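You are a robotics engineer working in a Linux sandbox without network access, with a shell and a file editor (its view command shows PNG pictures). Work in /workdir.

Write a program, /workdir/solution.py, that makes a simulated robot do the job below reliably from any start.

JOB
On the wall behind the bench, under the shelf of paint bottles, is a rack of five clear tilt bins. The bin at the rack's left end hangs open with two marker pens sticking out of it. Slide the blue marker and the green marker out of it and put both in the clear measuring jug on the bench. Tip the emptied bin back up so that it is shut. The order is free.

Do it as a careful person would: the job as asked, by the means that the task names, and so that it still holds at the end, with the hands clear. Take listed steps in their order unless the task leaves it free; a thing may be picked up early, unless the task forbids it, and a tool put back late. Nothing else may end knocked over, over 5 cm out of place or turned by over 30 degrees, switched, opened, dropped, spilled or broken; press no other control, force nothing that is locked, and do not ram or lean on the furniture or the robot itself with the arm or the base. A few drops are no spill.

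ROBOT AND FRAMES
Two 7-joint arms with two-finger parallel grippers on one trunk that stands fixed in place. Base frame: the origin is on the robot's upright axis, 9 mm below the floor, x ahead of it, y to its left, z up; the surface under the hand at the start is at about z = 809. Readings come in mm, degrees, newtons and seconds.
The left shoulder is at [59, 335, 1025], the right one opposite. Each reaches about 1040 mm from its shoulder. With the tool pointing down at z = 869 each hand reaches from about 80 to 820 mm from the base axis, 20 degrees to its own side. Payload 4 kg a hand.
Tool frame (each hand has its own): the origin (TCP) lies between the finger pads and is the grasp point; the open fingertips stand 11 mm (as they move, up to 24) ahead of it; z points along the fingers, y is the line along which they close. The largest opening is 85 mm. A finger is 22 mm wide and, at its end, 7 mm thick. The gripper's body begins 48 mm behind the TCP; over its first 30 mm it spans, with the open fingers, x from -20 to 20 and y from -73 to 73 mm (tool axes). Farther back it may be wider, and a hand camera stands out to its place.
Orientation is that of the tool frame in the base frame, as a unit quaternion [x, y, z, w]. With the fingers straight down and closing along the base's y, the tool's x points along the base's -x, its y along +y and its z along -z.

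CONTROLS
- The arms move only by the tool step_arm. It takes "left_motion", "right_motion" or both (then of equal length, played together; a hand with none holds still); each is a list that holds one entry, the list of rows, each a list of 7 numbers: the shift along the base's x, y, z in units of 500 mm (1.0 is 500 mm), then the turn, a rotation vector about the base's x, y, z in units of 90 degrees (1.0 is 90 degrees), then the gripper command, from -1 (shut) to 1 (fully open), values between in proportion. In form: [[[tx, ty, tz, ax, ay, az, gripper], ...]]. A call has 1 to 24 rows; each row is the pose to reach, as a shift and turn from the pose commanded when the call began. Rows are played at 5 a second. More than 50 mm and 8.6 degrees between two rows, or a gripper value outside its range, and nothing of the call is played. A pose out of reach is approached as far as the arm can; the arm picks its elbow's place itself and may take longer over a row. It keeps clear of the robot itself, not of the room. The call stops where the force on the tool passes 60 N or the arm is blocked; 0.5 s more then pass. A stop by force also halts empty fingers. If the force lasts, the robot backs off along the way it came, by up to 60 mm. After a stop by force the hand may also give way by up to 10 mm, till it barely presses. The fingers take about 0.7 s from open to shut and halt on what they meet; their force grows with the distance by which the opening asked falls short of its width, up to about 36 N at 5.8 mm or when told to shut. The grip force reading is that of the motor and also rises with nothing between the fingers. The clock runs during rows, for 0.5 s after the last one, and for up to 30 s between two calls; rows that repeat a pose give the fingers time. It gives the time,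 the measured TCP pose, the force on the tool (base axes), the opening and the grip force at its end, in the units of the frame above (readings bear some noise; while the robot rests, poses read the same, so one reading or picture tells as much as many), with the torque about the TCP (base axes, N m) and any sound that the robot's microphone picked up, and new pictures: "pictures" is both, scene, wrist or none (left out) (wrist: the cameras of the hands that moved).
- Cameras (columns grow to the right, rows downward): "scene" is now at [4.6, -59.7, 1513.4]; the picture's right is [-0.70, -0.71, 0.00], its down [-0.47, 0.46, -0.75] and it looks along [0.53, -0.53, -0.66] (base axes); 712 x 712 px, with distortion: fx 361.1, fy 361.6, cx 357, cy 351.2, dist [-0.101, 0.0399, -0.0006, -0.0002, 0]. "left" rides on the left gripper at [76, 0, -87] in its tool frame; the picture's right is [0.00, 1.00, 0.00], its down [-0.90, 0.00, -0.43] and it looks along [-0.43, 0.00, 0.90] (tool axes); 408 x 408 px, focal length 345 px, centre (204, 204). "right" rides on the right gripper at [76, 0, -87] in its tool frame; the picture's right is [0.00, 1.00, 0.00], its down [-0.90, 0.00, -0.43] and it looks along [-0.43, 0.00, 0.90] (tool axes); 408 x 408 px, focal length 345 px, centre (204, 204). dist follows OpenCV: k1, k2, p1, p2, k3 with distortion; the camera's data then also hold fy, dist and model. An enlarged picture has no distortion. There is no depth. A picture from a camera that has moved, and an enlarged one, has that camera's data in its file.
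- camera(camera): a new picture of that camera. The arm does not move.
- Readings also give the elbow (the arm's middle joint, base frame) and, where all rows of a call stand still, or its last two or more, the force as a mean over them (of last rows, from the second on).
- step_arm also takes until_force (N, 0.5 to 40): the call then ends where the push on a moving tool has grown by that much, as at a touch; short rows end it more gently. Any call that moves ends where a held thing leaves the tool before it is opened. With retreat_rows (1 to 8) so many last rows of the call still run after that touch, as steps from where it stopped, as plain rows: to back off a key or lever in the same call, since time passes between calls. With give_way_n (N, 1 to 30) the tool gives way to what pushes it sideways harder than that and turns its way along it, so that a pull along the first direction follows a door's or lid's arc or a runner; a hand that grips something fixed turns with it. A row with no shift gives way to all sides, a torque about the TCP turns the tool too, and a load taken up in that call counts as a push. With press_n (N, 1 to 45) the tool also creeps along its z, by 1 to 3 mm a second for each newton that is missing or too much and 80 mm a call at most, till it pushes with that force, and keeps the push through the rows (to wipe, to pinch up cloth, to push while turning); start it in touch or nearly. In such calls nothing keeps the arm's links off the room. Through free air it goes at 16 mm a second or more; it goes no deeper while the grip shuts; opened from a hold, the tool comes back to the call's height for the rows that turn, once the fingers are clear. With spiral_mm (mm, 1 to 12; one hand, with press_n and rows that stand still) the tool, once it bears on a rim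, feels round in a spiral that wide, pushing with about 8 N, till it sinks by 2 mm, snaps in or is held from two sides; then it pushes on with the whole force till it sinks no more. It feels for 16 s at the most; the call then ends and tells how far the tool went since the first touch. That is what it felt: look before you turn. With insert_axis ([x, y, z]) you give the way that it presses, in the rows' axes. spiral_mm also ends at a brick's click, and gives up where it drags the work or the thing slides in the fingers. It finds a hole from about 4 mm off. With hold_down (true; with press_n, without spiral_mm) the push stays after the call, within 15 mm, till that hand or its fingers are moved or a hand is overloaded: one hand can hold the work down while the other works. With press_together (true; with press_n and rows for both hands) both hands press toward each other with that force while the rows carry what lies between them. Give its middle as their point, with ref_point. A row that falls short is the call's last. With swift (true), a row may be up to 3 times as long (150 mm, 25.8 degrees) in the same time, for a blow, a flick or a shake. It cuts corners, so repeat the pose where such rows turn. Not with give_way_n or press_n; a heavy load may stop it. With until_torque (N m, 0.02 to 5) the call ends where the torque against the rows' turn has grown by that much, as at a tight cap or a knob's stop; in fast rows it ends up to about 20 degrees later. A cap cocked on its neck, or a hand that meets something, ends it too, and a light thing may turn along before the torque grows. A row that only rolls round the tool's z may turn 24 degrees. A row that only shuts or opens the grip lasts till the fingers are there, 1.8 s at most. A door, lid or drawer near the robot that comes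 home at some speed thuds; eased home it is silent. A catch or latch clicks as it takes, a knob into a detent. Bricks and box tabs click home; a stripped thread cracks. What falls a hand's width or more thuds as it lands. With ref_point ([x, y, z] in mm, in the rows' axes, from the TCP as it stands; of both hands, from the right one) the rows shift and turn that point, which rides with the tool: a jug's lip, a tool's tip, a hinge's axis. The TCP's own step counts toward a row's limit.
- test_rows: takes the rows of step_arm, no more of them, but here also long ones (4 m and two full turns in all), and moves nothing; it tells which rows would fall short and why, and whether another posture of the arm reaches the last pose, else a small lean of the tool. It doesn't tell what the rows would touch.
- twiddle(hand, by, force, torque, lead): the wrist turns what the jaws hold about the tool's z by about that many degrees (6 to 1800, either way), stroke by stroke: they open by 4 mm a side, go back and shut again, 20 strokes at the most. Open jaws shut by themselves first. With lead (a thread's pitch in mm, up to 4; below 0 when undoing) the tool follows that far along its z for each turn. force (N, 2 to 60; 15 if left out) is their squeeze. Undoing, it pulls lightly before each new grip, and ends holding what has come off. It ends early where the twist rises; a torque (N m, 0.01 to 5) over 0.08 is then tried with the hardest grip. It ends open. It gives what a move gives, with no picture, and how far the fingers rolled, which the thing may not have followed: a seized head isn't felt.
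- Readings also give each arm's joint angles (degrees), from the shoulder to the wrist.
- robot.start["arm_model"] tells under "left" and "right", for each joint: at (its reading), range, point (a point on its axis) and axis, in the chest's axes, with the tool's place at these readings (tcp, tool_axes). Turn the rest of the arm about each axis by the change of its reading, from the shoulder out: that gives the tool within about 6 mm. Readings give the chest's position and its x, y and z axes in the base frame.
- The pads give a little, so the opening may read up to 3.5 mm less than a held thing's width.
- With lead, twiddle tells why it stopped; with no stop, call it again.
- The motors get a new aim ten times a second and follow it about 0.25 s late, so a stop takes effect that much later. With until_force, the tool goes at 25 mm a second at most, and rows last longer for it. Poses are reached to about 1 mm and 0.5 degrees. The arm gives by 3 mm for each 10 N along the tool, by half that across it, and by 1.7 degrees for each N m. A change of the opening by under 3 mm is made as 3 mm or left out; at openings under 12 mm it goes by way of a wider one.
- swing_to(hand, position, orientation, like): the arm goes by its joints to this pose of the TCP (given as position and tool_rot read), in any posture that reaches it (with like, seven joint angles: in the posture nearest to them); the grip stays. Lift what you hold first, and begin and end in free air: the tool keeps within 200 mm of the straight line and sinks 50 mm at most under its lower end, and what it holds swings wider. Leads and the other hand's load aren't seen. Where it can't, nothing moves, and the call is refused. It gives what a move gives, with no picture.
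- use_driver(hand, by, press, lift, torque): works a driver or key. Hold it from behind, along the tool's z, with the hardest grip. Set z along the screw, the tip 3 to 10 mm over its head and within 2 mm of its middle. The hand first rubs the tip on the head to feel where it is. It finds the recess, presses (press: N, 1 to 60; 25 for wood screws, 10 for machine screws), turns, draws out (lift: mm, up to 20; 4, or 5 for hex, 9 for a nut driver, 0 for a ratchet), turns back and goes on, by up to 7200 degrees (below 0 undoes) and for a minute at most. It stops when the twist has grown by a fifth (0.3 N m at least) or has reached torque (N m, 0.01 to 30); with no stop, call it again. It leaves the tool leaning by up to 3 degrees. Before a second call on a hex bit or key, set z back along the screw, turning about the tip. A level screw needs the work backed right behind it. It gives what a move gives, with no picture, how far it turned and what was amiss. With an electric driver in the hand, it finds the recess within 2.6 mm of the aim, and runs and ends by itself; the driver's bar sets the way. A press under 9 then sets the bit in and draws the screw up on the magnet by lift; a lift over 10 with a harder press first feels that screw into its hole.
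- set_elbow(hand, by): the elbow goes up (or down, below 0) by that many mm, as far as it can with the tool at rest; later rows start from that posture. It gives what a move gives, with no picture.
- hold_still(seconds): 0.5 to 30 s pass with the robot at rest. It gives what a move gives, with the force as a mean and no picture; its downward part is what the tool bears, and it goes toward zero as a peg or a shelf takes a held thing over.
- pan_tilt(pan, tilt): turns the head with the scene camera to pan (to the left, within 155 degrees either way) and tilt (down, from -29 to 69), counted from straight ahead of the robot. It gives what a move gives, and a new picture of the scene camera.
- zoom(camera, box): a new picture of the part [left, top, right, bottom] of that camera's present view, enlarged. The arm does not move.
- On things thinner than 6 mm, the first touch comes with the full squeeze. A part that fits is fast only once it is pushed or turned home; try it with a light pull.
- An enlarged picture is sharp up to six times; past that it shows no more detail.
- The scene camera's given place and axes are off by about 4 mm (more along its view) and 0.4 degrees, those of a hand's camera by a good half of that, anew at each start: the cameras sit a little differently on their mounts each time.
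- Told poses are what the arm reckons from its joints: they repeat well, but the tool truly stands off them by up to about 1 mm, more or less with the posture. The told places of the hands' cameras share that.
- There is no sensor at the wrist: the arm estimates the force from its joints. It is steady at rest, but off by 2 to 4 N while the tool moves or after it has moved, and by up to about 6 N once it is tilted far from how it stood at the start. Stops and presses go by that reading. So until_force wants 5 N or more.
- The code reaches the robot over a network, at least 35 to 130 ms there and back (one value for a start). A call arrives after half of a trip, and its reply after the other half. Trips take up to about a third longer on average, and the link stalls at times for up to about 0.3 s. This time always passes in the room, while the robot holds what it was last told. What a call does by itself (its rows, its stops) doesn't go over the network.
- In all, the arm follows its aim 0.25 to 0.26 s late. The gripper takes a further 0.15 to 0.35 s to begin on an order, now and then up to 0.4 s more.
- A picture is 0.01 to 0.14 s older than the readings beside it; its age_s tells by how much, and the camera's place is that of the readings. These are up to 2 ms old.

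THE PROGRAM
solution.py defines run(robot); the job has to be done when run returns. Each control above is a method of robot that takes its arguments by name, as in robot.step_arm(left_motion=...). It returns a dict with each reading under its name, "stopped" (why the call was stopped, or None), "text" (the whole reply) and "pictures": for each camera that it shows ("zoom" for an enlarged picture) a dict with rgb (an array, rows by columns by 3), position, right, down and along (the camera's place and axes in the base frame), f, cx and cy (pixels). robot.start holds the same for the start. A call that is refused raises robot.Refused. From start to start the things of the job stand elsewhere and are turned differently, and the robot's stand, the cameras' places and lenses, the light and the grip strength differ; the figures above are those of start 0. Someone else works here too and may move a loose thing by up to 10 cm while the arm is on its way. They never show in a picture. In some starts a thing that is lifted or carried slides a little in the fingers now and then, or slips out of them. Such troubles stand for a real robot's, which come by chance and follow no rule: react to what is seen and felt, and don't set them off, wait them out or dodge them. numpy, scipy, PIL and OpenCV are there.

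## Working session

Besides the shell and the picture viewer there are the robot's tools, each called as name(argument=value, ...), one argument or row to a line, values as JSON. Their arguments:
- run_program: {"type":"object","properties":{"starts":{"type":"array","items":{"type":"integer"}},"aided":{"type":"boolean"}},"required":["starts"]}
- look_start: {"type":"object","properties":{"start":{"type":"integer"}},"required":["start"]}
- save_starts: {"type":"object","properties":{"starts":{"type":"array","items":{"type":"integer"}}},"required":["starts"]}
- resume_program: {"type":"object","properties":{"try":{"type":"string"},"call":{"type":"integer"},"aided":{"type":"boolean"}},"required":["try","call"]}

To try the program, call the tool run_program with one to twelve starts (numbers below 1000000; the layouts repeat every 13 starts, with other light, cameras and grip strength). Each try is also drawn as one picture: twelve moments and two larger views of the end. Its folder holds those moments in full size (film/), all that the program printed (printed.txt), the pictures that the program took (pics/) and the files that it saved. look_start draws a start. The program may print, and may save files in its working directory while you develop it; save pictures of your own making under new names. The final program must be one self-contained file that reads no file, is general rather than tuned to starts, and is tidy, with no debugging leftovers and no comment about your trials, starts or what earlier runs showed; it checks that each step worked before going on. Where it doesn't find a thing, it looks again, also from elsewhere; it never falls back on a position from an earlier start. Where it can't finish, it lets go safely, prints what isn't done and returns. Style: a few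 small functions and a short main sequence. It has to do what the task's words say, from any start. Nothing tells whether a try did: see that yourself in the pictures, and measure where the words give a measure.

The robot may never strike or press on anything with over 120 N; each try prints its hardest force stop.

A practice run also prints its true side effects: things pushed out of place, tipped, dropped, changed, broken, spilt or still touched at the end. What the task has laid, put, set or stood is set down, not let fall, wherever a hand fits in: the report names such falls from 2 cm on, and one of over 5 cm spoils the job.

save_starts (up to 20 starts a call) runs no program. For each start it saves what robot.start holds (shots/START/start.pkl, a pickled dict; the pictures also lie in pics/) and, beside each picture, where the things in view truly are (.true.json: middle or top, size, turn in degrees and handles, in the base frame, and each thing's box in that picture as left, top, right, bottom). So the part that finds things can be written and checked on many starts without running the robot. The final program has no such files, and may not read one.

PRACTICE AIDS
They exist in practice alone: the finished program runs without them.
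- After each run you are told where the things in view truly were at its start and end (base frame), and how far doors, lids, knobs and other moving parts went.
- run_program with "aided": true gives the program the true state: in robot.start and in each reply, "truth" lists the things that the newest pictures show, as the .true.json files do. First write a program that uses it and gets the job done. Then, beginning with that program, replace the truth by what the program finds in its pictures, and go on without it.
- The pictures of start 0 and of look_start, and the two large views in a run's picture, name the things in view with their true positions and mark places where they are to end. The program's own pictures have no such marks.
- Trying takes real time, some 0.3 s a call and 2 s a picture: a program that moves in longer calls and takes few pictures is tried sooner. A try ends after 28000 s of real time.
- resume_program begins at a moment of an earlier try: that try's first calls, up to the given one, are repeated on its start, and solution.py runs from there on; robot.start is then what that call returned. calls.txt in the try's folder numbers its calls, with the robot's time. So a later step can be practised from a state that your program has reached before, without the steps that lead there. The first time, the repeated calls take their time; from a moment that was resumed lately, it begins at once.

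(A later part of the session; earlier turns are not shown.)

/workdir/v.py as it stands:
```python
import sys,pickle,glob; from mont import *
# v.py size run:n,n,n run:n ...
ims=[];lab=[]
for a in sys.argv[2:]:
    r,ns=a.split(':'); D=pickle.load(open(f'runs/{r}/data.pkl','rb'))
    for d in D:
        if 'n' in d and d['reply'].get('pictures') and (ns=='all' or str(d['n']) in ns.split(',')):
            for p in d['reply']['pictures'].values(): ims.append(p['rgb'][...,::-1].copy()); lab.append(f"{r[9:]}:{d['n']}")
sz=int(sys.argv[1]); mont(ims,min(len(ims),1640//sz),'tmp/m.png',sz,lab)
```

run_program(
  starts=[22,23,24,25,26,27,28,29,30,31,115,119],
)

```text
start 22: the program ran to its end; ended at 108 s after 65 calls; force stops 0; side effects: none; picture: runs/009_start22/film.png
truly, at the start (base frame, mm): marker pen middle [783.0, 145.0, 1168.0], turned -7.0 degrees; measuring jug middle [495.0, 329.0, 872.0], turned 101.0 degrees; marker pen middle [777.0, 95.0, 1168.0], turned -7.0 degrees; first confetti bin middle [815.0, 116.0, 1148.0], turned to 38.0 degrees (shut 0.0, open 38.0); misprinted card middle [369.0, 339.0, 800.0], turned -97.0 degrees; wrapped mug blank middle [389.0, 508.0, 848.0], turned -97.0 degrees; filled resin mold middle [296.0, -287.0, 806.0], turned -7.0 degrees; filled resin mold middle [285.0, -386.0, 806.0], turned -13.0 degrees; drying cabinet start key middle [546.0, -142.0, 900.0], slid to -0.0 (shut 0.0, open 4.0); battery pack middle [368.0, -537.0, 831.0], turned -87.0 degrees; resin lamp start key middle [640.0, -407.0, 893.0], slid to -0.0 (shut 0.0, open 4.0); drying cabinet door middle [562.0, 42.0, 920.0], turned to 0.0 degrees (shut 0.0, open 115.0); resin lamp middle [674.0, -371.0, 845.0], turned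 -97.0 degrees; mug press clamp lever middle [753.0, 350.0, 975.0], turned to 0.0 degrees (shut 0.0, open 50.0); resin lamp tray middle [645.0, -367.0, 824.0], slid to 0.0 (shut 0.0, open 105.0); first chalk bin middle [785.0, -384.0, 1142.0], turned to -0.0 degrees (shut 0.0, open 38.0)
truly, at the end (base frame, mm): marker pen middle [493.0, 325.0, 870.0], turned 5.0 degrees; measuring jug middle [495.0, 329.0, 872.0], turned 101.0 degrees; marker pen middle [485.0, 303.0, 874.0], turned -1.0 degrees; first confetti bin middle [843.0, 113.0, 1142.0], turned to -0.0 degrees (shut 0.0, open 38.0); glitter jar middle [841.0, 115.0, 1385.0], turned -112.0 degrees; mica jar middle [840.0, 13.0, 1132.0], turned -113.0 degrees; first mica bin middle [829.0, -11.0, 1142.0], turned to -0.0 degrees (shut 0.0, open 38.0); glitter jar middle [832.0, 53.0, 1385.0], turned -117.0 degrees; mica jar middle [835.0, -37.0, 1132.0], turned -99.0 degrees; glitter jar middle [828.0, -10.0, 1385.0], turned -108.0 degrees; acrylic paint bottle middle [854.0, 221.0, 1410.0], turned -96.0 degrees; acrylic paint bottle middle [858.0, 266.0, 1410.0], turned -85.0 degrees; glitter jar middle [819.0, -70.0, 1385.0], turned -101.0 degrees; flock jar middle [826.0, -112.0, 1132.0], turned -104.0 degrees; acrylic paint bottle middle [864.0, 312.0, 1410.0], turned -102.0 degrees; drying cabinet door middle [562.0, 42.0, 920.0], turned to 0.0 degrees (shut 0.0, open 115.0)
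truly, parts that move: first confetti bin turns from 0 (shut) to 38 (open) degrees: 38 at the start, -0 to 38 on the way, -0 at the end; drying cabinet start key slides from 0 (shut) to 4 (open) mm: -0 at the start, -0 to -0 on the way, -0 at the end; resin lamp start key slides from 0 (shut) to 4 (open) mm: -0 at the start, -0 to -0 on the way, -0 at the end; drying cabinet door turns from 0 (shut) to 115 (open) degrees: 0 at the start, 0 to 0 on the way, 0 at the end; mug press clamp lever turns from 0 (shut) to 50 (open) degrees: 0 at the start, 0 to 0 on the way, 0 at the end; resin lamp tray slides from 0 (shut) to 105 (open) mm: 0 at the start, 0 to 0 on the way, 0 at the end; first chalk bin turns from 0 (shut) to 38 (open) degrees: -0 at the start, -0 to -0 on the way, -0 at the end; first sand bin turns from 0 (shut) to 38 (open) degrees: -0 at the start, -0 to -0 on the way, -0 at the end

start 23: the program ran to its end; ended at 88 s after 64 calls; force stops 0; side effects: none; picture: runs/009_start23/film.png
truly, at the start (base frame, mm): marker pen middle [628.0, -689.0, 1170.0], turned -45.0 degrees; measuring jug middle [362.0, -502.0, 874.0], turned 146.0 degrees; marker pen middle [593.0, -724.0, 1170.0], turned -45.0 degrees; first confetti bin middle [636.0, -732.0, 1149.0], turned to 38.0 degrees (shut 0.0, open 38.0); drying cabinet start key middle [265.0, -769.0, 901.0], slid to -0.0 (shut 0.0, open 4.0); drying cabinet door middle [391.0, -634.0, 922.0], turned to 0.0 degrees (shut 0.0, open 115.0); wet watercolor card middle [183.0, -523.0, 802.0], turned -135.0 degrees; drying cabinet middle [465.0, -756.0, 921.0], turned -135.0 degrees; filled resin mold middle [-21.0, -729.0, 807.0], turned -45.0 degrees; first flock bin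 middle [480.0, -929.0, 1143.0], turned to -0.0 degrees (shut 0.0, open 38.0); flock jar middle [469.0, -953.0, 1134.0], turned -155.0 degrees; first sand bin middle [392.0, -1018.0, 1143.0], turned to -0.0 degrees (shut 0.0, open 38.0); flock jar middle [504.0, -918.0, 1134.0], turned -142.0 degrees; sand jar middle [416.0, -1007.0, 1134.0], turned -137.0 degrees; first mica bin middle [568.0, -840.0, 1143.0], turned to -0.0 degrees (shut 0.0, open 38.0); mica jar middle [557.0, -864.0, 1134.0], turned -138.0 degrees
truly, at the end (base frame, mm): marker pen middle [376.0, -504.0, 870.0], turned -45.0 degrees; measuring jug middle [362.0, -502.0, 874.0], turned 146.0 degrees; marker pen middle [356.0, -516.0, 873.0], turned -57.0 degrees; first confetti bin middle [656.0, -752.0, 1143.0], turned to -0.0 degrees (shut 0.0, open 38.0); glitter jar middle [656.0, -748.0, 1386.0], turned -150.0 degrees; mica jar middle [592.0, -829.0, 1134.0], turned -151.0 degrees; first mica bin middle [568.0, -840.0, 1143.0], turned to -0.0 degrees (shut 0.0, open 38.0); glitter jar middle [611.0, -792.0, 1386.0], turned -155.0 degrees; mica jar middle [557.0, -864.0, 1134.0], turned -138.0 degrees; glitter jar middle [568.0, -838.0, 1386.0], turned -146.0 degrees; acrylic paint bottle middle [731.0, -673.0, 1411.0], turned -134.0 degrees; acrylic paint bottle middle [762.0, -640.0, 1411.0], turned -123.0 degrees; glitter jar middle [524.0, -881.0, 1386.0], turned -139.0 degrees; flock jar middle [504.0, -918.0, 1134.0], turned -142.0 degrees; drying cabinet door middle [391.0, -634.0, 922.0], turned to 0.0 degrees (shut 0.0, open 115.0); acrylic paint bottle middle [794.0, -608.0, 1411.0], turned -140.0 degrees
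truly, parts that move: first confetti bin turns from 0 (shut) to 38 (open) degrees: 38 at the start, -0 to 38 on the way, -0 at the end; drying cabinet start key slides from 0 (shut) to 4 (open) mm: -0 at the start, -0 to -0 on the way, -0 at the end; drying cabinet door turns from 0 (shut) to 115 (open) degrees: 0 at the start, 0 to 0 on the way, 0 at the end; first flock bin turns from 0 (shut) to 38 (open) degrees: -0 at the start, -0 to -0 on the way, -0 at the end; first sand bin turns from 0 (shut) to 38 (open) degrees: -0 at the start, -0 to -0 on the way, -0 at the end; first mica bin turns from 0 (shut) to 38 (open) degrees: -0 at the start, -0 to -0 on the way, -0 at the end; first chalk bin turns from 0 (shut) to 38 (open) degrees: -0 at the start, -0 to -0 on the way, -0 at the end; resin lamp start key slides from 0 (shut) to 4 (open) mm: -0 at the start, -0 to -0 on the way, -0 at the end

start 24: the program ran to its end; ended at 116 s after 65 calls; force stops 0; side effects: none; picture: runs/009_start24/film.png
truly, at the start (base frame, mm): marker pen middle [798.0, 307.0, 1164.0], turned 2.0 degrees; measuring jug middle [476.0, 291.0, 868.0], turned 106.0 degrees; marker pen middle [800.0, 257.0, 1164.0], turned 2.0 degrees; first confetti bin middle [835.0, 283.0, 1144.0], turned to 38.0 degrees (shut 0.0, open 38.0); filled resin mold middle [383.0, -291.0, 802.0], turned -5.0 degrees; battery pack middle [487.0, -428.0, 827.0], turned -78.0 degrees; drying cabinet door middle [595.0, 173.0, 916.0], turned to 0.0 degrees (shut 0.0, open 115.0); misprinted card middle [361.0, 439.0, 796.0], turned -88.0 degrees; filled resin mold middle [380.0, -191.0, 802.0], turned 1.0 degrees; wrapped mug blank middle [356.0, 609.0, 844.0], turned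 -88.0 degrees; wet watercolor card middle [371.0, 99.0, 796.0], turned -88.0 degrees; mug press clamp lever middle [739.0, 505.0, 970.0], turned to 0.0 degrees (shut 0.0, open 50.0); resin lamp start key middle [737.0, -260.0, 889.0], slid to -0.0 (shut 0.0, open 4.0)
truly, at the end (base frame, mm): marker pen middle [473.0, 286.0, 865.0], turned 20.0 degrees; measuring jug middle [476.0, 291.0, 868.0], turned 106.0 degrees; marker pen middle [474.0, 260.0, 868.0], turned 6.0 degrees; first confetti bin middle [863.0, 284.0, 1137.0], turned to -0.0 degrees (shut 0.0, open 38.0); glitter jar middle [860.0, 286.0, 1381.0], turned -103.0 degrees; mica jar middle [875.0, 184.0, 1128.0], turned -105.0 degrees; first mica bin middle [866.0, 159.0, 1137.0], turned to -0.0 degrees (shut 0.0, open 38.0); glitter jar middle [861.0, 223.0, 1381.0], turned -109.0 degrees; mica jar middle [876.0, 134.0, 1128.0], turned -91.0 degrees; glitter jar middle [865.0, 160.0, 1381.0], turned -100.0 degrees; acrylic paint bottle middle [857.0, 392.0, 1406.0], turned -88.0 degrees; acrylic paint bottle middle [855.0, 437.0, 1406.0], turned -76.0 degrees; glitter jar middle [866.0, 99.0, 1381.0], turned -93.0 degrees; flock jar middle [878.0, 59.0, 1128.0], turned -96.0 degrees; acrylic paint bottle middle [854.0, 483.0, 1406.0], turned -94.0 degrees; drying cabinet door middle [595.0, 173.0, 916.0], turned to 0.0 degrees (shut 0.0, open 115.0)
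truly, parts that move: first confetti bin turns from 0 (shut) to 38 (open) degrees: 38 at the start, -0 to 38 on the way, -0 at the end; drying cabinet door turns from 0 (shut) to 115 (open) degrees: 0 at the start, 0 to 0 on the way, 0 at the end; mug press clamp lever turns from 0 (shut) to 50 (open) degrees: 0 at the start, 0 to 0 on the way, 0 at the end; resin lamp start key slides from 0 (shut) to 4 (open) mm: -0 at the start, -0 to -0 on the way, -0 at the end; first mica bin turns from 0 (shut) to 38 (open) degrees: -0 at the start, -0 to -0 on the way, -0 at the end; first flock bin turns from 0 (shut) to 38 (open) degrees: -0 at the start, -0 to -0 on the way, -0 at the end; drying cabinet start key slides from 0 (shut) to 4 (open) mm: -0 at the start, -0 to -0 on the way, -0 at the end; mug press power switch turns from 0 (shut) to 40 (open) degrees: -0 at the start, -0 to -0 on the way, -0 at the end

start 25: the program ran to its end; ended at 93 s after 64 calls; force stops 0; side effects: none; picture: runs/009_start25/film.png
truly, at the start (base frame, mm): marker pen middle [690.0, -654.0, 1167.0], turned -7.0 degrees; measuring jug middle [406.0, -463.0, 870.0], turned -118.0 degrees; marker pen middle [684.0, -704.0, 1166.0], turned -7.0 degrees; first confetti bin middle [722.0, -683.0, 1146.0], turned to 38.0 degrees (shut 0.0, open 38.0); heat press top platen middle [637.0, 72.0, 901.0], turned to -0.8 degrees (shut 0.0, open 62.0); acrylic paint bottle middle [831.0, 13.0, 1408.0], turned -94.0 degrees; heat press middle [680.0, 19.0, 863.0], turned -97.0 degrees; acrylic paint bottle middle [825.0, -30.0, 1408.0], turned -88.0 degrees; heat press power switch middle [694.0, -86.0, 892.0], turned to -0.0 degrees (shut 0.0, open 40.0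); wet watercolor card middle [237.0, -798.0, 799.0], turned -97.0 degrees; acrylic paint bottle middle [818.0, -75.0, 1408.0], turned -90.0 degrees; heat press plug middle [881.0, -128.0, 928.0], turned -97.0 degrees; heat press heat dial middle [606.0, -96.0, 896.0], turned to 0.0 degrees (shut 0.0, open 180.0); drying cabinet door middle [469.0, -758.0, 918.0], turned to 0.0 degrees (shut 0.0, open 115.0); acrylic paint bottle middle [813.0, -121.0, 1408.0], turned -95.0 degrees; misprinted card middle [276.0, -460.0, 799.0], turned -97.0 degrees
truly, at the end (base frame, mm): marker pen middle [400.0, -451.0, 871.0], turned -26.0 degrees; measuring jug middle [406.0, -463.0, 870.0], turned -118.0 degrees; marker pen middle [408.0, -472.0, 874.0], turned 11.0 degrees; first confetti bin middle [750.0, -687.0, 1140.0], turned to -0.0 degrees (shut 0.0, open 38.0); glitter jar middle [748.0, -684.0, 1383.0], turned -112.0 degrees; first mica bin middle [736.0, -811.0, 1140.0], turned to -0.0 degrees (shut 0.0, open 38.0); mica jar middle [748.0, -787.0, 1130.0], turned -113.0 degrees; glitter jar middle [739.0, -746.0, 1383.0], turned -117.0 degrees; heat press top platen middle [637.0, 72.0, 901.0], turned to -0.8 degrees (shut 0.0, open 62.0); mica jar middle [742.0, -837.0, 1130.0], turned -100.0 degrees; glitter jar middle [735.0, -809.0, 1383.0], turned -108.0 degrees; acrylic paint bottle middle [761.0, -578.0, 1408.0], turned -96.0 degrees; acrylic paint bottle middle [765.0, -534.0, 1408.0], turned -85.0 degrees; glitter jar middle [726.0, -870.0, 1383.0], turned -101.0 degrees; acrylic paint bottle middle [831.0, 13.0, 1408.0], turned -94.0 degrees; heat press middle [680.0, 19.0, 863.0], turned -97.0 degrees
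truly, parts that move: first confetti bin turns from 0 (shut) to 38 (open) degrees: 38 at the start, -0 to 38 on the way, -0 at the end; heat press top platen turns from 0 (shut) to 62 (open) degrees: -0.8 at the start, -0.8 to -0.8 on the way, -0.8 at the end; heat press power switch turns from 0 (shut) to 40 (open) degrees: -0 at the start, -0 to -0 on the way, -0 at the end; heat press heat dial turns from 0 (shut) to 180 (open) degrees: 0 at the start, 0 to 0 on the way, 0 at the end; drying cabinet door turns from 0 (shut) to 115 (open) degrees: 0 at the start, 0 to 0 on the way, 0 at the end; first mica bin turns from 0 (shut) to 38 (open) degrees: -0 at the start, -0 to -0 on the way, -0 at the end; first flock bin turns from 0 (shut) to 38 (open) degrees: -0 at the start, -0 to -0 on the way, -0 at the end; mug press clamp lever turns from 0 (shut) to 50 (open) degrees: 0 at the start, 0 to 0 on the way, 0 at the end

start 26: the program ran to its end; ended at 24 s after 8 calls; force stops 0; side effects: none; picture: runs/009_start26/film.png
truly, at the start (base frame, mm): marker pen middle [864.0, -487.0, 1172.0], turned -50.0 degrees; measuring jug middle [663.0, -216.0, 876.0], turned -148.0 degrees; marker pen middle [826.0, -519.0, 1172.0], turned -50.0 degrees; first confetti bin middle [868.0, -531.0, 1151.0], turned to 38.0 degrees (shut 0.0, open 38.0); drying cabinet start key middle [495.0, -533.0, 903.0], slid to -0.0 (shut 0.0, open 4.0); wet watercolor card middle [437.0, -280.0, 804.0], turned -140.0 degrees; drying cabinet door middle [633.0, -411.0, 924.0], turned to 0.0 degrees (shut 0.0, open 115.0); filled resin mold middle [214.0, -466.0, 809.0], turned -51.0 degrees; drying cabinet middle [696.0, -539.0, 923.0], turned -140.0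 degrees
truly, at the end (base frame, mm): marker pen middle [864.0, -487.0, 1172.0], turned -50.0 degrees; measuring jug middle [663.0, -216.0, 876.0], turned -148.0 degrees; marker pen middle [826.0, -519.0, 1172.0], turned -50.0 degrees; first confetti bin middle [868.0, -531.0, 1151.0], turned to 38.0 degrees (shut 0.0, open 38.0); glitter jar middle [886.0, -549.0, 1388.0], turned -155.0 degrees; glitter jar middle [837.0, -588.0, 1388.0], turned -160.0 degrees; acrylic paint bottle middle [968.0, -481.0, 1413.0], turned -139.0 degrees; glitter jar middle [790.0, -630.0, 1388.0], turned -152.0 degrees; mica jar middle [815.0, -623.0, 1136.0], turned -157.0 degrees; first mica bin middle [790.0, -632.0, 1145.0], turned to -0.0 degrees (shut 0.0, open 38.0); acrylic paint bottle middle [1002.0, -452.0, 1413.0], turned -128.0 degrees; mica jar middle [776.0, -655.0, 1136.0], turned -143.0 degrees; glitter jar middle [743.0, -669.0, 1388.0], turned -144.0 degrees; acrylic paint bottle middle [1037.0, -422.0, 1413.0], turned -146.0 degrees; flock jar middle [719.0, -703.0, 1136.0], turned -148.0 degrees; acrylic paint bottle middle [1072.0, -390.0, 1413.0], turned -157.0 degrees
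truly, parts that move: first confetti bin turns from 0 (shut) to 38 (open) degrees: 38 at the start, 38 to 38 on the way, 38 at the end; drying cabinet start key slides from 0 (shut) to 4 (open) mm: -0 at the start, -0 to -0 on the way, -0 at the end; drying cabinet door turns from 0 (shut) to 115 (open) degrees: 0 at the start, 0 to 0 on the way, 0 at the end; first sand bin turns from 0 (shut) to 38 (open) degrees: -0 at the start, -0 to -0 on the way, -0 at the end; resin lamp start key slides from 0 (shut) to 4 (open) mm: -0 at the start, -0 to -0 on the way, -0 at the end; first chalk bin turns from 0 (shut) to 38 (open) degrees: -0 at the start, -0 to -0 on the way, -0 at the end; resin lamp tray slides from 0 (shut) to 105 (open) mm: 0 at the start, 0 to 0 on the way, 0 at the end; first mica bin turns from 0 (shut) to 38 (open) degrees: -0 at the start, -0 to -0 on the way, -0 at the end
Not done: blue marker into the jug, green marker into the jug, bin shut (it found no way there; nothing moved)

start 27: the program ran to its end; ended at 108 s after 65 calls; force stops 0; side effects: none; picture: runs/009_start27/film.png
truly, at the start (base frame, mm): marker pen middle [748.0, 325.0, 1159.0], turned 6.0 degrees; measuring jug middle [389.0, 248.0, 863.0], turned -18.0 degrees; marker pen middle [753.0, 275.0, 1159.0], turned 6.0 degrees; first confetti bin middle [786.0, 304.0, 1138.0], turned to 38.0 degrees (shut 0.0, open 38.0); drying cabinet door middle [556.0, 176.0, 911.0], turned to 0.0 degrees (shut 0.0, open 115.0); filled resin mold middle [377.0, -301.0, 796.0], turned 0.0 degrees; battery pack middle [491.0, -430.0, 821.0], turned -74.0 degrees; misprinted card middle [303.0, 425.0, 791.0], turned -84.0 degrees; filled resin mold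 middle [367.0, -202.0, 796.0], turned 5.0 degrees; mug press clamp lever middle [675.0, 518.0, 965.0], turned to 0.0 degrees (shut 0.0, open 50.0); wrapped mug blank middle [286.0, 594.0, 838.0], turned -84.0 degrees; wet watercolor card middle [337.0, 87.0, 791.0], turned -84.0 degrees; mug press power switch middle [674.0, 474.0, 847.0], turned to -0.0 degrees (shut 0.0, open 40.0); resin lamp start key middle [728.0, -245.0, 884.0], slid to -0.0 (shut 0.0, open 4.0)
truly, at the end (base frame, mm): marker pen middle [365.0, 253.0, 860.0], turned 61.0 degrees; measuring jug middle [388.0, 248.0, 863.0], turned -18.0 degrees; marker pen middle [378.0, 231.0, 865.0], turned 47.0 degrees; first confetti bin middle [814.0, 307.0, 1132.0], turned to -0.0 degrees (shut 0.0, open 38.0); glitter jar middle [812.0, 309.0, 1375.0], turned -99.0 degrees; glitter jar middle [817.0, 246.0, 1375.0], turned -104.0 degrees; mica jar middle [834.0, 208.0, 1123.0], turned -101.0 degrees; first mica bin middle [827.0, 182.0, 1132.0], turned to -0.0 degrees (shut 0.0, open 38.0); acrylic paint bottle middle [801.0, 414.0, 1400.0], turned -83.0 degrees; glitter jar middle [826.0, 184.0, 1375.0], turned -96.0 degrees; mica jar middle [839.0, 158.0, 1123.0], turned -87.0 degrees; acrylic paint bottle middle [796.0, 459.0, 1400.0], turned -72.0 degrees; glitter jar middle [831.0, 123.0, 1375.0], turned -88.0 degrees; acrylic paint bottle middle [791.0, 505.0, 1400.0], turned -90.0 degrees; flock jar middle [846.0, 84.0, 1123.0], turned -92.0 degrees; drying cabinet door middle [556.0, 176.0, 911.0], turned to 0.0 degrees (shut 0.0, open 115.0)
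truly, parts that move: first confetti bin turns from 0 (shut) to 38 (open) degrees: 38 at the start, -0 to 38 on the way, -0 at the end; drying cabinet door turns from 0 (shut) to 115 (open) degrees: 0 at the start, 0 to 0 on the way, 0 at the end; mug press clamp lever turns from 0 (shut) to 50 (open) degrees: 0 at the start, 0 to 0 on the way, 0 at the end; mug press power switch turns from 0 (shut) to 40 (open) degrees: -0 at the start, -0 to -0 on the way, -0 at the end; resin lamp start key slides from 0 (shut) to 4 (open) mm: -0 at the start, -0 to -0 on the way, -0 at the end; first mica bin turns from 0 (shut) to 38 (open) degrees: -0 at the start, -0 to -0 on the way, -0 at the end; first flock bin turns from 0 (shut) to 38 (open) degrees: -0 at the start, -0 to -0 on the way, -0 at the end; drying cabinet start key slides from 0 (shut) to 4 (open) mm: -0 at the start, -0 to -0 on the way, -0 at the end

start 28: the program ran to its end; ended at 67 s after 54 calls; force stops 0; side effects: none; picture: runs/009_start28/film.png
truly, at the start (base frame, mm): measuring jug middle [210.0, -604.0, 882.0], turned -95.0 degrees; first confetti bin middle [181.0, -981.0, 1157.0], turned to 38.0 degrees (shut 0.0, open 38.0); drying cabinet door middle [96.0, -731.0, 930.0], turned to 0.0 degrees (shut 0.0, open 115.0); drying cabinet start key middle [-88.0, -723.0, 909.0], slid to -0.0 (shut 0.0, open 4.0); drying cabinet middle [52.0, -867.0, 929.0], turned 176.0 degrees; first mica bin middle [55.0, -1000.0, 1151.0], turned to -0.0 degrees (shut 0.0, open 38.0); first flock bin middle [-70.0, -991.0, 1151.0], turned to -0.0 degrees (shut 0.0, open 38.0); flock jar middle [-46.0, -1001.0, 1142.0], turned 168.0 degrees; flock jar middle [-96.0, -998.0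, 1142.0], turned 155.0 degrees; wet watercolor card middle [45.0, -501.0, 810.0], turned 176.0 degrees; sand jar middle [-170.0, -992.0, 1142.0], turned 174.0 degrees; first sand bin middle [-195.0, -982.0, 1151.0], turned to -0.0 degrees (shut 0.0, open 38.0); glitter jar middle [-5.0, -993.0, 1394.0], turned 172.0 degrees; sand jar middle [-220.0, -989.0, 1142.0], turned -164.0 degrees; mug press clamp lever middle [412.0, -908.0, 984.0], turned to 0.0 degrees (shut 0.0, open 50.0)
truly, at the end (base frame, mm): marker pen middle [213.0, -582.0, 876.0], turned 179.0 degrees; measuring jug middle [210.0, -604.0, 882.0], turned -95.0 degrees; marker pen middle [154.0, -766.0, 1057.0], turned -175.0 degrees; first confetti bin middle [181.0, -981.0, 1157.0], turned to 38.0 degrees (shut 0.0, open 38.0); glitter jar middle [119.0, -1000.0, 1394.0], turned 156.0 degrees; glitter jar middle [182.0, -1006.0, 1394.0], turned 161.0 degrees; glitter jar middle [56.0, -998.0, 1394.0], turned 164.0 degrees; first mica bin middle [55.0, -1000.0, 1151.0], turned to -0.0 degrees (shut 0.0, open 38.0); mica jar middle [79.0, -1010.0, 1142.0], turned 159.0 degrees; glitter jar middle [-5.0, -993.0, 1394.0], turned 172.0 degrees; acrylic paint bottle middle [288.0, -1014.0, 1419.0], turned 177.0 degrees; mica jar middle [29.0, -1007.0, 1142.0], turned 173.0 degrees; acrylic paint bottle middle [332.0, -1017.0, 1419.0], turned -172.0 degrees; flock jar middle [-46.0, -1001.0, 1142.0], turned 168.0 degrees; first flock bin middle [-70.0, -991.0, 1151.0], turned to -0.0 degrees (shut 0.0, open 38.0); acrylic paint bottle middle [379.0, -1020.0, 1419.0], turned 170.0 degrees
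truly, parts that move: first confetti bin turns from 0 (shut) to 38 (open) degrees: 38 at the start, 37.9 to 38 on the way, 38 at the end; drying cabinet door turns from 0 (shut) to 115 (open) degrees: 0 at the start, 0 to 0 on the way, 0 at the end; drying cabinet start key slides from 0 (shut) to 4 (open) mm: -0 at the start, -0 to -0 on the way, -0 at the end; first mica bin turns from 0 (shut) to 38 (open) degrees: -0 at the start, -0 to -0 on the way, -0 at the end; first flock bin turns from 0 (shut) to 38 (open) degrees: -0 at the start, -0 to -0 on the way, -0 at the end; first sand bin turns from 0 (shut) to 38 (open) degrees: -0 at the start, -0 to -0 on the way, -0 at the end; mug press clamp lever turns from 0 (shut) to 50 (open) degrees: 0 at the start, 0 to 0 on the way, 0 at the end; mug press power switch turns from 0 (shut) to 40 (open) degrees: -0 at the start, -0 to -0 on the way, -0 at the end
Not done: green marker into the jug, bin shut (the green marker is not in sight)

start 29: the program ran to its end; ended at 92 s after 64 calls; force stops 0; side effects: none; picture: runs/009_start29/film.png
truly, at the start (base frame, mm): marker pen middle [613.0, -736.0, 1162.0], turned -42.0 degrees; measuring jug middle [299.0, -506.0, 866.0], turned 30.0 degrees; marker pen middle [579.0, -774.0, 1162.0], turned -42.0 degrees; first confetti bin middle [623.0, -779.0, 1142.0], turned to 38.0 degrees (shut 0.0, open 38.0); drying cabinet door middle [373.0, -694.0, 914.0], turned to 0.0 degrees (shut 0.0, open 115.0); drying cabinet start key middle [254.0, -835.0, 894.0], slid to -0.0 (shut 0.0, open 4.0); wet watercolor card middle [159.0, -594.0, 794.0], turned -132.0 degrees; drying cabinet middle [454.0, -812.0, 914.0], turned -132.0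 degrees; filled resin mold middle [-33.0, -811.0, 800.0], turned -42.0 degrees
truly, at the end (base frame, mm): marker pen middle [298.0, -508.0, 864.0], turned -87.0 degrees; measuring jug middle [299.0, -506.0, 866.0], turned 30.0 degrees; marker pen middle [274.0, -496.0, 869.0], turned -138.0 degrees; first confetti bin middle [644.0, -797.0, 1136.0], turned to -0.0 degrees (shut 0.0, open 38.0); glitter jar middle [643.0, -794.0, 1379.0], turned -147.0 degrees; glitter jar middle [600.0, -840.0, 1379.0], turned -152.0 degrees; first mica bin middle [561.0, -891.0, 1136.0], turned to -0.0 degrees (shut 0.0, open 38.0); mica jar middle [584.0, -878.0, 1126.0], turned -148.0 degrees; glitter jar middle [561.0, -889.0, 1379.0], turned -143.0 degrees; mica jar middle [551.0, -915.0, 1126.0], turned -135.0 degrees; acrylic paint bottle middle [714.0, -715.0, 1404.0], turned -131.0 degrees; acrylic paint bottle middle [743.0, -681.0, 1404.0], turned -120.0 degrees; glitter jar middle [519.0, -934.0, 1379.0], turned -136.0 degrees; flock jar middle [501.0, -971.0, 1126.0], turned -139.0 degrees; drying cabinet door middle [373.0, -694.0, 914.0], turned to 0.0 degrees (shut 0.0, open 115.0); acrylic paint bottle middle [774.0, -646.0, 1404.0], turned -137.0 degrees
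truly, parts that move: first confetti bin turns from 0 (shut) to 38 (open) degrees: 38 at the start, -0 to 38 on the way, -0 at the end; drying cabinet door turns from 0 (shut) to 115 (open) degrees: 0 at the start, 0 to 0 on the way, 0 at the end; drying cabinet start key slides from 0 (shut) to 4 (open) mm: -0 at the start, -0 to -0 on the way, -0 at the end; first flock bin turns from 0 (shut) to 38 (open) degrees: -0 at the start, -0 to -0 on the way, -0 at the end; first sand bin turns from 0 (shut) to 38 (open) degrees: -0 at the start, -0 to -0 on the way, -0 at the end; first mica bin turns from 0 (shut) to 38 (open) degrees: -0 at the start, -0 to -0 on the way, -0 at the end; mug press clamp lever turns from 0 (shut) to 50 (open) degrees: 0 at the start, 0 to 0 on the way, 0 at the end; mug press power switch turns from 0 (shut) to 40 (open) degrees: -0 at the start, -0 to -0 on the way, -0 at the end

start 30: the program ran to its end; ended at 103 s after 64 calls; force stops 0; side effects: none; picture: runs/009_start30/film.png
truly, at the start (base frame, mm): marker pen middle [826.0, -517.0, 1169.0], turned 3.0 degrees; measuring jug middle [473.0, -552.0, 873.0], turned 122.0 degrees; marker pen middle [828.0, -567.0, 1169.0], turned 3.0 degrees; first confetti bin middle [863.0, -540.0, 1148.0], turned to 38.0 degrees (shut 0.0, open 38.0); heat press top platen middle [651.0, 189.0, 903.0], turned to -0.8 degrees (shut 0.0, open 62.0); wrapped mug blank middle [377.0, -226.0, 848.0], turned -87.0 degrees; misprinted card middle [385.0, -395.0, 801.0], turned -87.0 degrees; heat press heat dial middle [649.0, 19.0, 898.0], turned to 0.0 degrees (shut 0.0, open 180.0); coaster blank middle [352.0, 234.0, 802.0], turned 4.0 degrees; heat press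 middle [702.0, 145.0, 865.0], turned -87.0 degrees; coaster blank middle [360.0, 84.0, 802.0], turned 1.0 degrees; heat press power switch middle [734.0, 44.0, 894.0], turned to -0.0 degrees (shut 0.0, open 40.0); misprinted card middle [369.0, -96.0, 801.0], turned -87.0 degrees; mug press clamp lever middle [762.0, -320.0, 975.0], turned to 0.0 degrees (shut 0.0, open 50.0)
truly, at the end (base frame, mm): marker pen middle [477.0, -566.0, 870.0], turned -8.0 degrees; measuring jug middle [473.0, -552.0, 873.0], turned 122.0 degrees; marker pen middle [473.0, -590.0, 877.0], turned 9.0 degrees; first confetti bin middle [891.0, -539.0, 1142.0], turned to -0.0 degrees (shut 0.0, open 38.0); glitter jar middle [888.0, -537.0, 1385.0], turned -102.0 degrees; glitter jar middle [890.0, -599.0, 1385.0], turned -107.0 degrees; mica jar middle [905.0, -638.0, 1133.0], turned -104.0 degrees; first mica bin middle [897.0, -664.0, 1142.0], turned to -0.0 degrees (shut 0.0, open 38.0); heat press top platen middle [651.0, 189.0, 903.0], turned to -0.8 degrees (shut 0.0, open 62.0); acrylic paint bottle middle [883.0, -430.0, 1410.0], turned -86.0 degrees; mica jar middle [908.0, -688.0, 1133.0], turned -90.0 degrees; glitter jar middle [896.0, -662.0, 1385.0], turned -99.0 degrees; acrylic paint bottle middle [879.0, -386.0, 1410.0], turned -75.0 degrees; glitter jar middle [898.0, -723.0, 1385.0], turned -91.0 degrees; acrylic paint bottle middle [877.0, -339.0, 1410.0], turned -92.0 degrees; flock jar middle [911.0, -763.0, 1133.0], turned -95.0 degrees
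truly, parts that move: first confetti bin turns from 0 (shut) to 38 (open) degrees: 38 at the start, -0 to 38 on the way, -0 at the end; heat press top platen turns from 0 (shut) to 62 (open) degrees: -0.8 at the start, -0.8 to -0.8 on the way, -0.8 at the end; heat press heat dial turns from 0 (shut) to 180 (open) degrees: 0 at the start, 0 to 0 on the way, 0 at the end; heat press power switch turns from 0 (shut) to 40 (open) degrees: -0 at the start, -0 to -0 on the way, -0 at the end; mug press clamp lever turns from 0 (shut) to 50 (open) degrees: 0 at the start, 0 to 0 on the way, 0 at the end; first mica bin turns from 0 (shut) to 38 (open) degrees: -0 at the start, -0 to -0 on the way, -0 at the end; first flock bin turns from 0 (shut) to 38 (open) degrees: -0 at the start, -0 to -0 on the way, -0 at the end; drying cabinet door turns from 0 (shut) to 115 (open) degrees: 0 at the start, 0 to 0 on the way, 0 at the end

start 31: the program ran to its end; ended at 17 s after 15 calls; force stops 0; side effects: none; picture: runs/009_start31/film.png
truly, at the start (base frame, mm): marker pen middle [607.0, -709.0, 1176.0], turned -43.0 degrees; measuring jug middle [261.0, -442.0, 880.0], turned -29.0 degrees; marker pen middle [573.0, -745.0, 1176.0], turned -43.0 degrees; first confetti bin middle [616.0, -751.0, 1155.0], turned to 38.0 degrees (shut 0.0, open 38.0); drying cabinet start key middle [247.0, -800.0, 907.0], slid to -0.0 (shut 0.0, open 4.0); drying cabinet door middle [368.0, -662.0, 928.0], turned to 0.0 degrees (shut 0.0, open 115.0); wet watercolor card middle [157.0, -557.0, 808.0], turned -133.0 degrees; drying cabinet middle [446.0, -782.0, 927.0], turned -133.0 degrees; filled resin mold middle [-41.0, -770.0, 813.0], turned -44.0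 degrees; first flock bin middle [467.0, -954.0, 1149.0], turned to -0.0 degrees (shut 0.0, open 38.0); flock jar middle [490.0, -942.0, 1140.0], turned -140.0 degrees; flock jar middle [456.0, -978.0, 1140.0], turned -154.0 degrees; first mica bin middle [552.0, -862.0, 1149.0], turned to -0.0 degrees (shut 0.0, open 38.0); mica jar middle [541.0, -887.0, 1140.0], turned -136.0 degrees; mica jar middle [575.0, -850.0, 1140.0], turned -150.0 degrees
truly, at the end (base frame, mm): marker pen middle [607.0, -709.0, 1176.0], turned -43.0 degrees; measuring jug middle [261.0, -442.0, 880.0], turned -29.0 degrees; marker pen middle [573.0, -745.0, 1176.0], turned -43.0 degrees; first confetti bin middle [616.0, -751.0, 1155.0], turned to 38.0 degrees (shut 0.0, open 38.0); glitter jar middle [593.0, -812.0, 1392.0], turned -153.0 degrees; glitter jar middle [636.0, -767.0, 1392.0], turned -148.0 degrees; glitter jar middle [552.0, -860.0, 1392.0], turned -144.0 degrees; first mica bin middle [552.0, -862.0, 1149.0], turned to -0.0 degrees (shut 0.0, open 38.0); mica jar middle [575.0, -850.0, 1140.0], turned -150.0 degrees; glitter jar middle [509.0, -904.0, 1392.0], turned -137.0 degrees; acrylic paint bottle middle [709.0, -690.0, 1417.0], turned -132.0 degrees; mica jar middle [541.0, -887.0, 1140.0], turned -136.0 degrees; acrylic paint bottle middle [739.0, -656.0, 1417.0], turned -121.0 degrees; flock jar middle [490.0, -942.0, 1140.0], turned -140.0 degrees; first flock bin middle [467.0, -954.0, 1149.0], turned to -0.0 degrees (shut 0.0, open 38.0); acrylic paint bottle middle [771.0, -622.0, 1417.0], turned -138.0 degrees
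truly, parts that move: first confetti bin turns from 0 (shut) to 38 (open) degrees: 38 at the start, 38 to 38 on the way, 38 at the end; drying cabinet start key slides from 0 (shut) to 4 (open) mm: -0 at the start, -0 to -0 on the way, -0 at the end; drying cabinet door turns from 0 (shut) to 115 (open) degrees: 0 at the start, 0 to 0 on the way, 0 at the end; first flock bin turns from 0 (shut) to 38 (open) degrees: -0 at the start, -0 to -0 on the way, -0 at the end; first mica bin turns from 0 (shut) to 38 (open) degrees: -0 at the start, -0 to -0 on the way, -0 at the end; first sand bin turns from 0 (shut) to 38 (open) degrees: -0 at the start, -0 to -0 on the way, -0 at the end; mug press clamp lever turns from 0 (shut) to 50 (open) degrees: 0 at the start, 0 to 0 on the way, 0 at the end
Not done: blue marker into the jug, green marker into the jug, bin shut (the blue marker is not in sight)

start 115: the program ran to its end; ended at 109 s after 65 calls; force stops 0; side effects: none; picture: runs/009_start115/film.png
truly, at the start (base frame, mm): marker pen middle [859.0, -41.0, 1161.0], turned 2.0 degrees; measuring jug middle [536.0, -57.0, 865.0], turned 106.0 degrees; marker pen middle [860.0, -91.0, 1161.0], turned 2.0 degrees; first confetti bin middle [895.0, -65.0, 1140.0], turned to 38.0 degrees (shut 0.0, open 38.0); wrapped mug blank middle [417.0, 260.0, 840.0], turned -88.0 degrees; misprinted card middle [412.0, 390.0, 793.0], turned -88.0 degrees; wet watercolor card middle [432.0, -249.0, 793.0], turned -88.0 degrees; drying cabinet start key middle [667.0, -359.0, 892.0], slid to -0.0 (shut 0.0, open 4.0); drying cabinet door middle [656.0, -176.0, 913.0], turned to 0.0 degrees (shut 0.0, open 115.0); filled resin mold middle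 [440.0, -539.0, 798.0], turned 1.0 degrees; coaster blank middle [407.0, 570.0, 794.0], turned -1.0 degrees; misprinted card middle [421.0, 90.0, 793.0], turned -88.0 degrees; heat press heat dial middle [694.0, 499.0, 890.0], turned to 0.0 degrees (shut 0.0, open 180.0)
truly, at the end (base frame, mm): marker pen middle [534.0, -64.0, 862.0], turned 15.0 degrees; measuring jug middle [536.0, -57.0, 865.0], turned 106.0 degrees; marker pen middle [529.0, -88.0, 867.0], turned 1.0 degrees; first confetti bin middle [923.0, -64.0, 1134.0], turned to -0.0 degrees (shut 0.0, open 38.0); glitter jar middle [921.0, -62.0, 1377.0], turned -103.0 degrees; mica jar middle [935.0, -164.0, 1125.0], turned -105.0 degrees; first mica bin middle [927.0, -189.0, 1134.0], turned to -0.0 degrees (shut 0.0, open 38.0); glitter jar middle [921.0, -125.0, 1377.0], turned -109.0 degrees; mica jar middle [937.0, -214.0, 1125.0], turned -91.0 degrees; glitter jar middle [926.0, -188.0, 1377.0], turned -100.0 degrees; acrylic paint bottle middle [918.0, 44.0, 1402.0], turned -88.0 degrees; acrylic paint bottle middle [916.0, 89.0, 1402.0], turned -76.0 degrees; glitter jar middle [926.0, -249.0, 1377.0], turned -93.0 degrees; acrylic paint bottle middle [915.0, 135.0, 1402.0], turned -94.0 degrees; flock jar middle [939.0, -289.0, 1125.0], turned -96.0 degrees; drying cabinet door middle [656.0, -176.0, 913.0], turned to 0.0 degrees (shut 0.0, open 115.0)
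truly, parts that move: first confetti bin turns from 0 (shut) to 38 (open) degrees: 38 at the start, -0 to 38 on the way, -0 at the end; drying cabinet start key slides from 0 (shut) to 4 (open) mm: -0 at the start, -0 to -0 on the way, -0 at the end; drying cabinet door turns from 0 (shut) to 115 (open) degrees: 0 at the start, 0 to 0 on the way, 0 at the end; heat press heat dial turns from 0 (shut) to 180 (open) degrees: 0 at the start, 0 to 0 on the way, 0 at the end; first mica bin turns from 0 (shut) to 38 (open) degrees: -0 at the start, -0 to -0 on the way, -0 at the end; first flock bin turns from 0 (shut) to 38 (open) degrees: -0 at the start, -0 to -0 on the way, -0 at the end; mug press clamp lever turns from 0 (shut) to 50 (open) degrees: 0 at the start, 0 to 0 on the way, 0 at the end; mug press power switch turns from 0 (shut) to 40 (open) degrees: -0 at the start, -0 to -0 on the way, -0 at the end

start 119: the program ran to its end; ended at 96 s after 64 calls; force stops 0; side effects: none; picture: runs/009_start119/film.png
truly, at the start (base frame, mm): marker pen middle [209.0, -947.0, 1169.0], turned -94.0 degrees; measuring jug middle [210.0, -604.0, 872.0], turned -95.0 degrees; first confetti bin middle [181.0, -981.0, 1148.0], turned to 38.0 degrees (shut 0.0, open 38.0); drying cabinet door middle [96.0, -731.0, 921.0], turned to 0.0 degrees (shut 0.0, open 115.0); drying cabinet start key middle [-88.0, -723.0, 900.0], slid to -0.0 (shut 0.0, open 4.0); drying cabinet middle [52.0, -867.0, 920.0], turned 176.0 degrees; first mica bin middle [55.0, -1000.0, 1142.0], turned to -0.0 degrees (shut 0.0, open 38.0); first flock bin middle [-70.0, -991.0, 1142.0], turned to -0.0 degrees (shut 0.0, open 38.0); flock jar middle [-46.0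, -1001.0, 1132.0], turned 168.0 degrees; flock jar middle [-96.0, -998.0, 1132.0], turned 155.0 degrees; wet watercolor card middle [45.0, -501.0, 801.0], turned 176.0 degrees; sand jar middle [-170.0, -992.0, 1132.0], turned 174.0 degrees; first sand bin middle [-195.0, -982.0, 1142.0], turned to -0.0 degrees (shut 0.0, open 38.0); glitter jar middle [-5.0, -993.0, 1385.0], turned 172.0 degrees; sand jar middle [-220.0, -989.0, 1132.0], turned -164.0 degrees; mug press clamp lever middle [412.0, -908.0, 975.0], turned to 0.0 degrees (shut 0.0, open 50.0)
truly, at the end (base frame, mm): marker pen middle [212.0, -582.0, 866.0], turned -100.0 degrees; measuring jug middle [210.0, -604.0, 872.0], turned -95.0 degrees; marker pen middle [191.0, -574.0, 872.0], turned -175.0 degrees; first confetti bin middle [179.0, -1009.0, 1142.0], turned to -0.0 degrees (shut 0.0, open 38.0); glitter jar middle [182.0, -1006.0, 1385.0], turned 161.0 degrees; first mica bin middle [55.0, -1000.0, 1142.0], turned to -0.0 degrees (shut 0.0, open 38.0); mica jar middle [79.0, -1010.0, 1132.0], turned 159.0 degrees; glitter jar middle [119.0, -1000.0, 1385.0], turned 156.0 degrees; mica jar middle [29.0, -1007.0, 1132.0], turned 173.0 degrees; glitter jar middle [56.0, -998.0, 1385.0], turned 164.0 degrees; acrylic paint bottle middle [288.0, -1014.0, 1410.0], turned 177.0 degrees; acrylic paint bottle middle [332.0, -1017.0, 1410.0], turned -172.0 degrees; glitter jar middle [-5.0, -993.0, 1385.0], turned 172.0 degrees; flock jar middle [-46.0, -1001.0, 1132.0], turned 168.0 degrees; drying cabinet door middle [96.0, -731.0, 921.0], turned to 0.0 degrees (shut 0.0, open 115.0); acrylic paint bottle middle [379.0, -1020.0, 1410.0], turned 170.0 degrees
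truly, parts that move: first confetti bin turns from 0 (shut) to 38 (open) degrees: 38 at the start, -0 to 38 on the way, -0 at the end; drying cabinet door turns from 0 (shut) to 115 (open) degrees: 0 at the start, 0 to 0 on the way, 0 at the end; drying cabinet start key slides from 0 (shut) to 4 (open) mm: -0 at the start, -0 to -0 on the way, -0 at the end; first mica bin turns from 0 (shut) to 38 (open) degrees: -0 at the start, -0 to -0 on the way, -0 at the end; first flock bin turns from 0 (shut) to 38 (open) degrees: -0 at the start, -0 to -0 on the way, -0 at the end; first sand bin turns from 0 (shut) to 38 (open) degrees: -0 at the start, -0 to -0 on the way, -0 at the end; mug press clamp lever turns from 0 (shut) to 50 (open) degrees: 0 at the start, 0 to 0 on the way, 0 at the end; mug press power switch turns from 0 (shut) to 40 (open) degrees: -0 at the start, -0 to -0 on the way, -0 at the end
```

```bash
cd /workdir
for s in 26 31; do echo == $s; cut -c1-170 runs/009_start$s/log.txt | grep -v camera; done; echo == 28; cut -c1-220 runs/009_start28/log.txt | grep -v camera | tail -n 32 | head -n 20
```

```text
== 26
1 swing_to l 0 8.2 [ 167.7  740.9 1175.2] J [-84   1  -8  85   0  74   0] F [-0.2, 0.6, -0.6] gap 85.2  
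2 swing_to r 0 15.8 [ 167.3 -740.6 1174.5] J [ 44 -41  59  87  53  99 -47] F [-1.0, 1.1, 0.0] gap 85.2  
3 pan_tilt
4 zoom
  < find_rack [] Rack([ 900.6 -556.4 1097.8],-50.0)
5 step_arm r 17 22.0 [ 751.5 -435.  1274.5] J [167 -41 118  39  88  92 -63] F [0.8, 1.9, -0.4] gap 85.2  
7 step_arm r 2 24.3 [ 781.3 -422.8 1273. ] J [175 -49 110  23 103  95 -55] F [0.4, 2.0, -0.4] gap 85.2  
8 swing_to REFUSED it found no way there; nothing moved
  < caps_in_bin raised Refused('it found no way there; nothing moved')
  < measure_rack raised Refused('it found no way there; nothing moved')
cpu 0.12978254
== 31
1 swing_to r 0 4.7 [ 167.9 -740.6 1174.9] J [ 45 -41  59  86  53  99 -47] F [-1.5, 0.4, -0.1] gap 85.3  
2 pan_tilt
3 zoom
  < find_rack [] Rack([ 633.3 -782.3 1097.8],-43.4)
4 step_arm r 9 8.6 [ 471.2 -675.5 1272.9] J [ 69 -32  61  91  68  68 -51] F [-1.6, 0.5, -3.7] gap 85.3  
6 step_arm r 2 9.6 [ 537.5 -645.1 1272.8] J [ 85 -27  75  84  67  67 -54] F [-2.1, 0.6, -3.6] gap 85.3  
8 step_arm r 2 10.7 [ 489.7 -693.3 1273.5] J [ 73 -32  67  87  68  67 -49] F [-1.9, 1.5, -2.5] gap 85.3  
  < caps_in_stereo ['blue'] [array([ 578.5, -681.1, 1223.5])]
  < caps_in_stereo ['green'] [array([ 543.3, -717.5, 1225.9])]
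  < caps_in_bin [] {'blue': array([ 578.5, -681.1, 1223.5]), 'green': array([ 543.3, -717.5, 1225.9])}
  < measure_rack [] Rack([ 619.5 -755.9 1107.5],-44.0)
10 step_arm r 9 13.2 [ 356.8 -386.4 1212.6] J [ 63 -12  30  94  39  99 -92] F [-1.4, -0.9, -1.8] gap 85.3  
  < jug_in [] [ 250.4 -436.2  803.5]
  < find_jug [] [ 250.4 -436.2  803.5]
12 step_arm r 8 15.7 [ 526.  -615.6 1282.7] J [ 75 -16  75  85  53  61 -49] F [-2.4, 1.8, -1.9] gap 85.3  
14 step_arm r 2 16.7 [ 475.1 -666.4 1282.9] J [ 62 -24  64  89  57  61 -46] F [-1.6, 1.9, -2.1] gap 85.3  
  < caps_in_stereo ['blue'] []
  < caps_in_stereo ['green'] [array([ 542. , -716.9, 1229.7])]
  < caps_in_bin [] {'green': array([ 542. , -716.9, 1229.7])}
  < move_marker raised Failed('the blue marker is not in sight')
cpu 0.49260918000000004
== 28
  < caps_in_stereo ['blue'] [array([ 216.2, -542. ,  923.9])]
  < caps_in_stereo ['green'] []
  < markers_in_jug [] {'blue'}
34 step_arm r 2 46.8 [ 220.8 -513.1 1208.5] J [   3   -8   10   93   32  107 -108] F [0.8, -0.3, -0.7] gap 85.2  
  < move_marker ['blue'] [ 213.6 -590.8  808.3]
35 step_arm r 8 48.9 [ 225.1 -822.8 1287.5] J [-10  -2  42  86  38  57 -48] F [-0.7, 0.4, 0.2] gap 85.2  
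37 step_arm r 2 50.0 [ 155.6 -818.8 1286.3] J [ -8 -12  45  91  43  56 -46] F [-0.1, -1.3, 0.2] gap 85.2  
  < caps_in_stereo ['blue'] []
  < caps_in_stereo ['green'] [array([ 162.2, -902.5, 1230.7])]
  < caps_in_bin [] {'green': array([ 162.2, -902.5, 1230.7])}
39 step_arm r 2 51.0 [ 163.9 -847.9 1259.1] J [-13  -9  43 101  56  42 -61] F [-0.7, -0.3, 0.2] gap 40.4  
40 step_arm r 2 52.0 [ 164.3 -847.9 1259.1] J [-13  -9  43 101  56  41 -61] F [-0.5, 0.0, 0.2] gap 40.4  
41 step_arm r 4 53.3 [ 161.6 -908.8 1223.8] J [-17   3  56 100  36  24 -45] F [-0.6, 0.2, 0.4] gap 40.4  
42 step_arm r 2 54.7 [ 161.3 -907.8 1223.9] J [-17   2  56 100  38  24 -46] F [-0.3, -0.4, 1.5] gap 17.6  
43 step_arm r 7 56.8 [ 165.  -827.5 1326.2] J [-11 -12  39  91  51  54 -52] F [-0.9, 0.6, 0.3] gap 0.0 thud stopped in row 7 (right hand): the held thing left the tool; the commanded pose is now the measured one
  < slide_out raised Slipped()
44 step_arm r 2 58.4 [ 165.  -827.6 1326.1] J [-11 -12  39  91  51  54 -52] F [-1.0, 0.6, 0.2] gap 40.0  
45 step_arm r 2 59.3 [ 166.7 -766.9 1360.6] J [-12 -17  26  89  55  67 -55] F [-0.8, -0.4, -0.8] gap 40.0  
46 step_arm r 9 61.8 [ 280.8 -549.7 1138.7] J [  -9    0    5   97   30   92 -108] F [0.4, -0.1, 0.4] gap 85.2  
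48 step_arm r 2 62.8 [ 221.1 -514.1 1138.4] J [  -7   -8    2  105   29   94 -112] F [0.2, 0.1, -0.4] gap 85.2  
```

```bash
cd /workdir && python3 v.py 408 009_start31:7,9,13,15 009_start28:47,49,52,54; grep -h "bin_angle" runs/009*/log.txt | tr '\n' ' '
```

```text
  < bin_angle [] 9   < bin_angle [] 9   < bin_angle [] 37   < bin_angle [] 8   < bin_angle [] 37   < bin_angle [] 10   < bin_angle [] 37   < bin_angle [] 37   < bin_angle [] 10 
```

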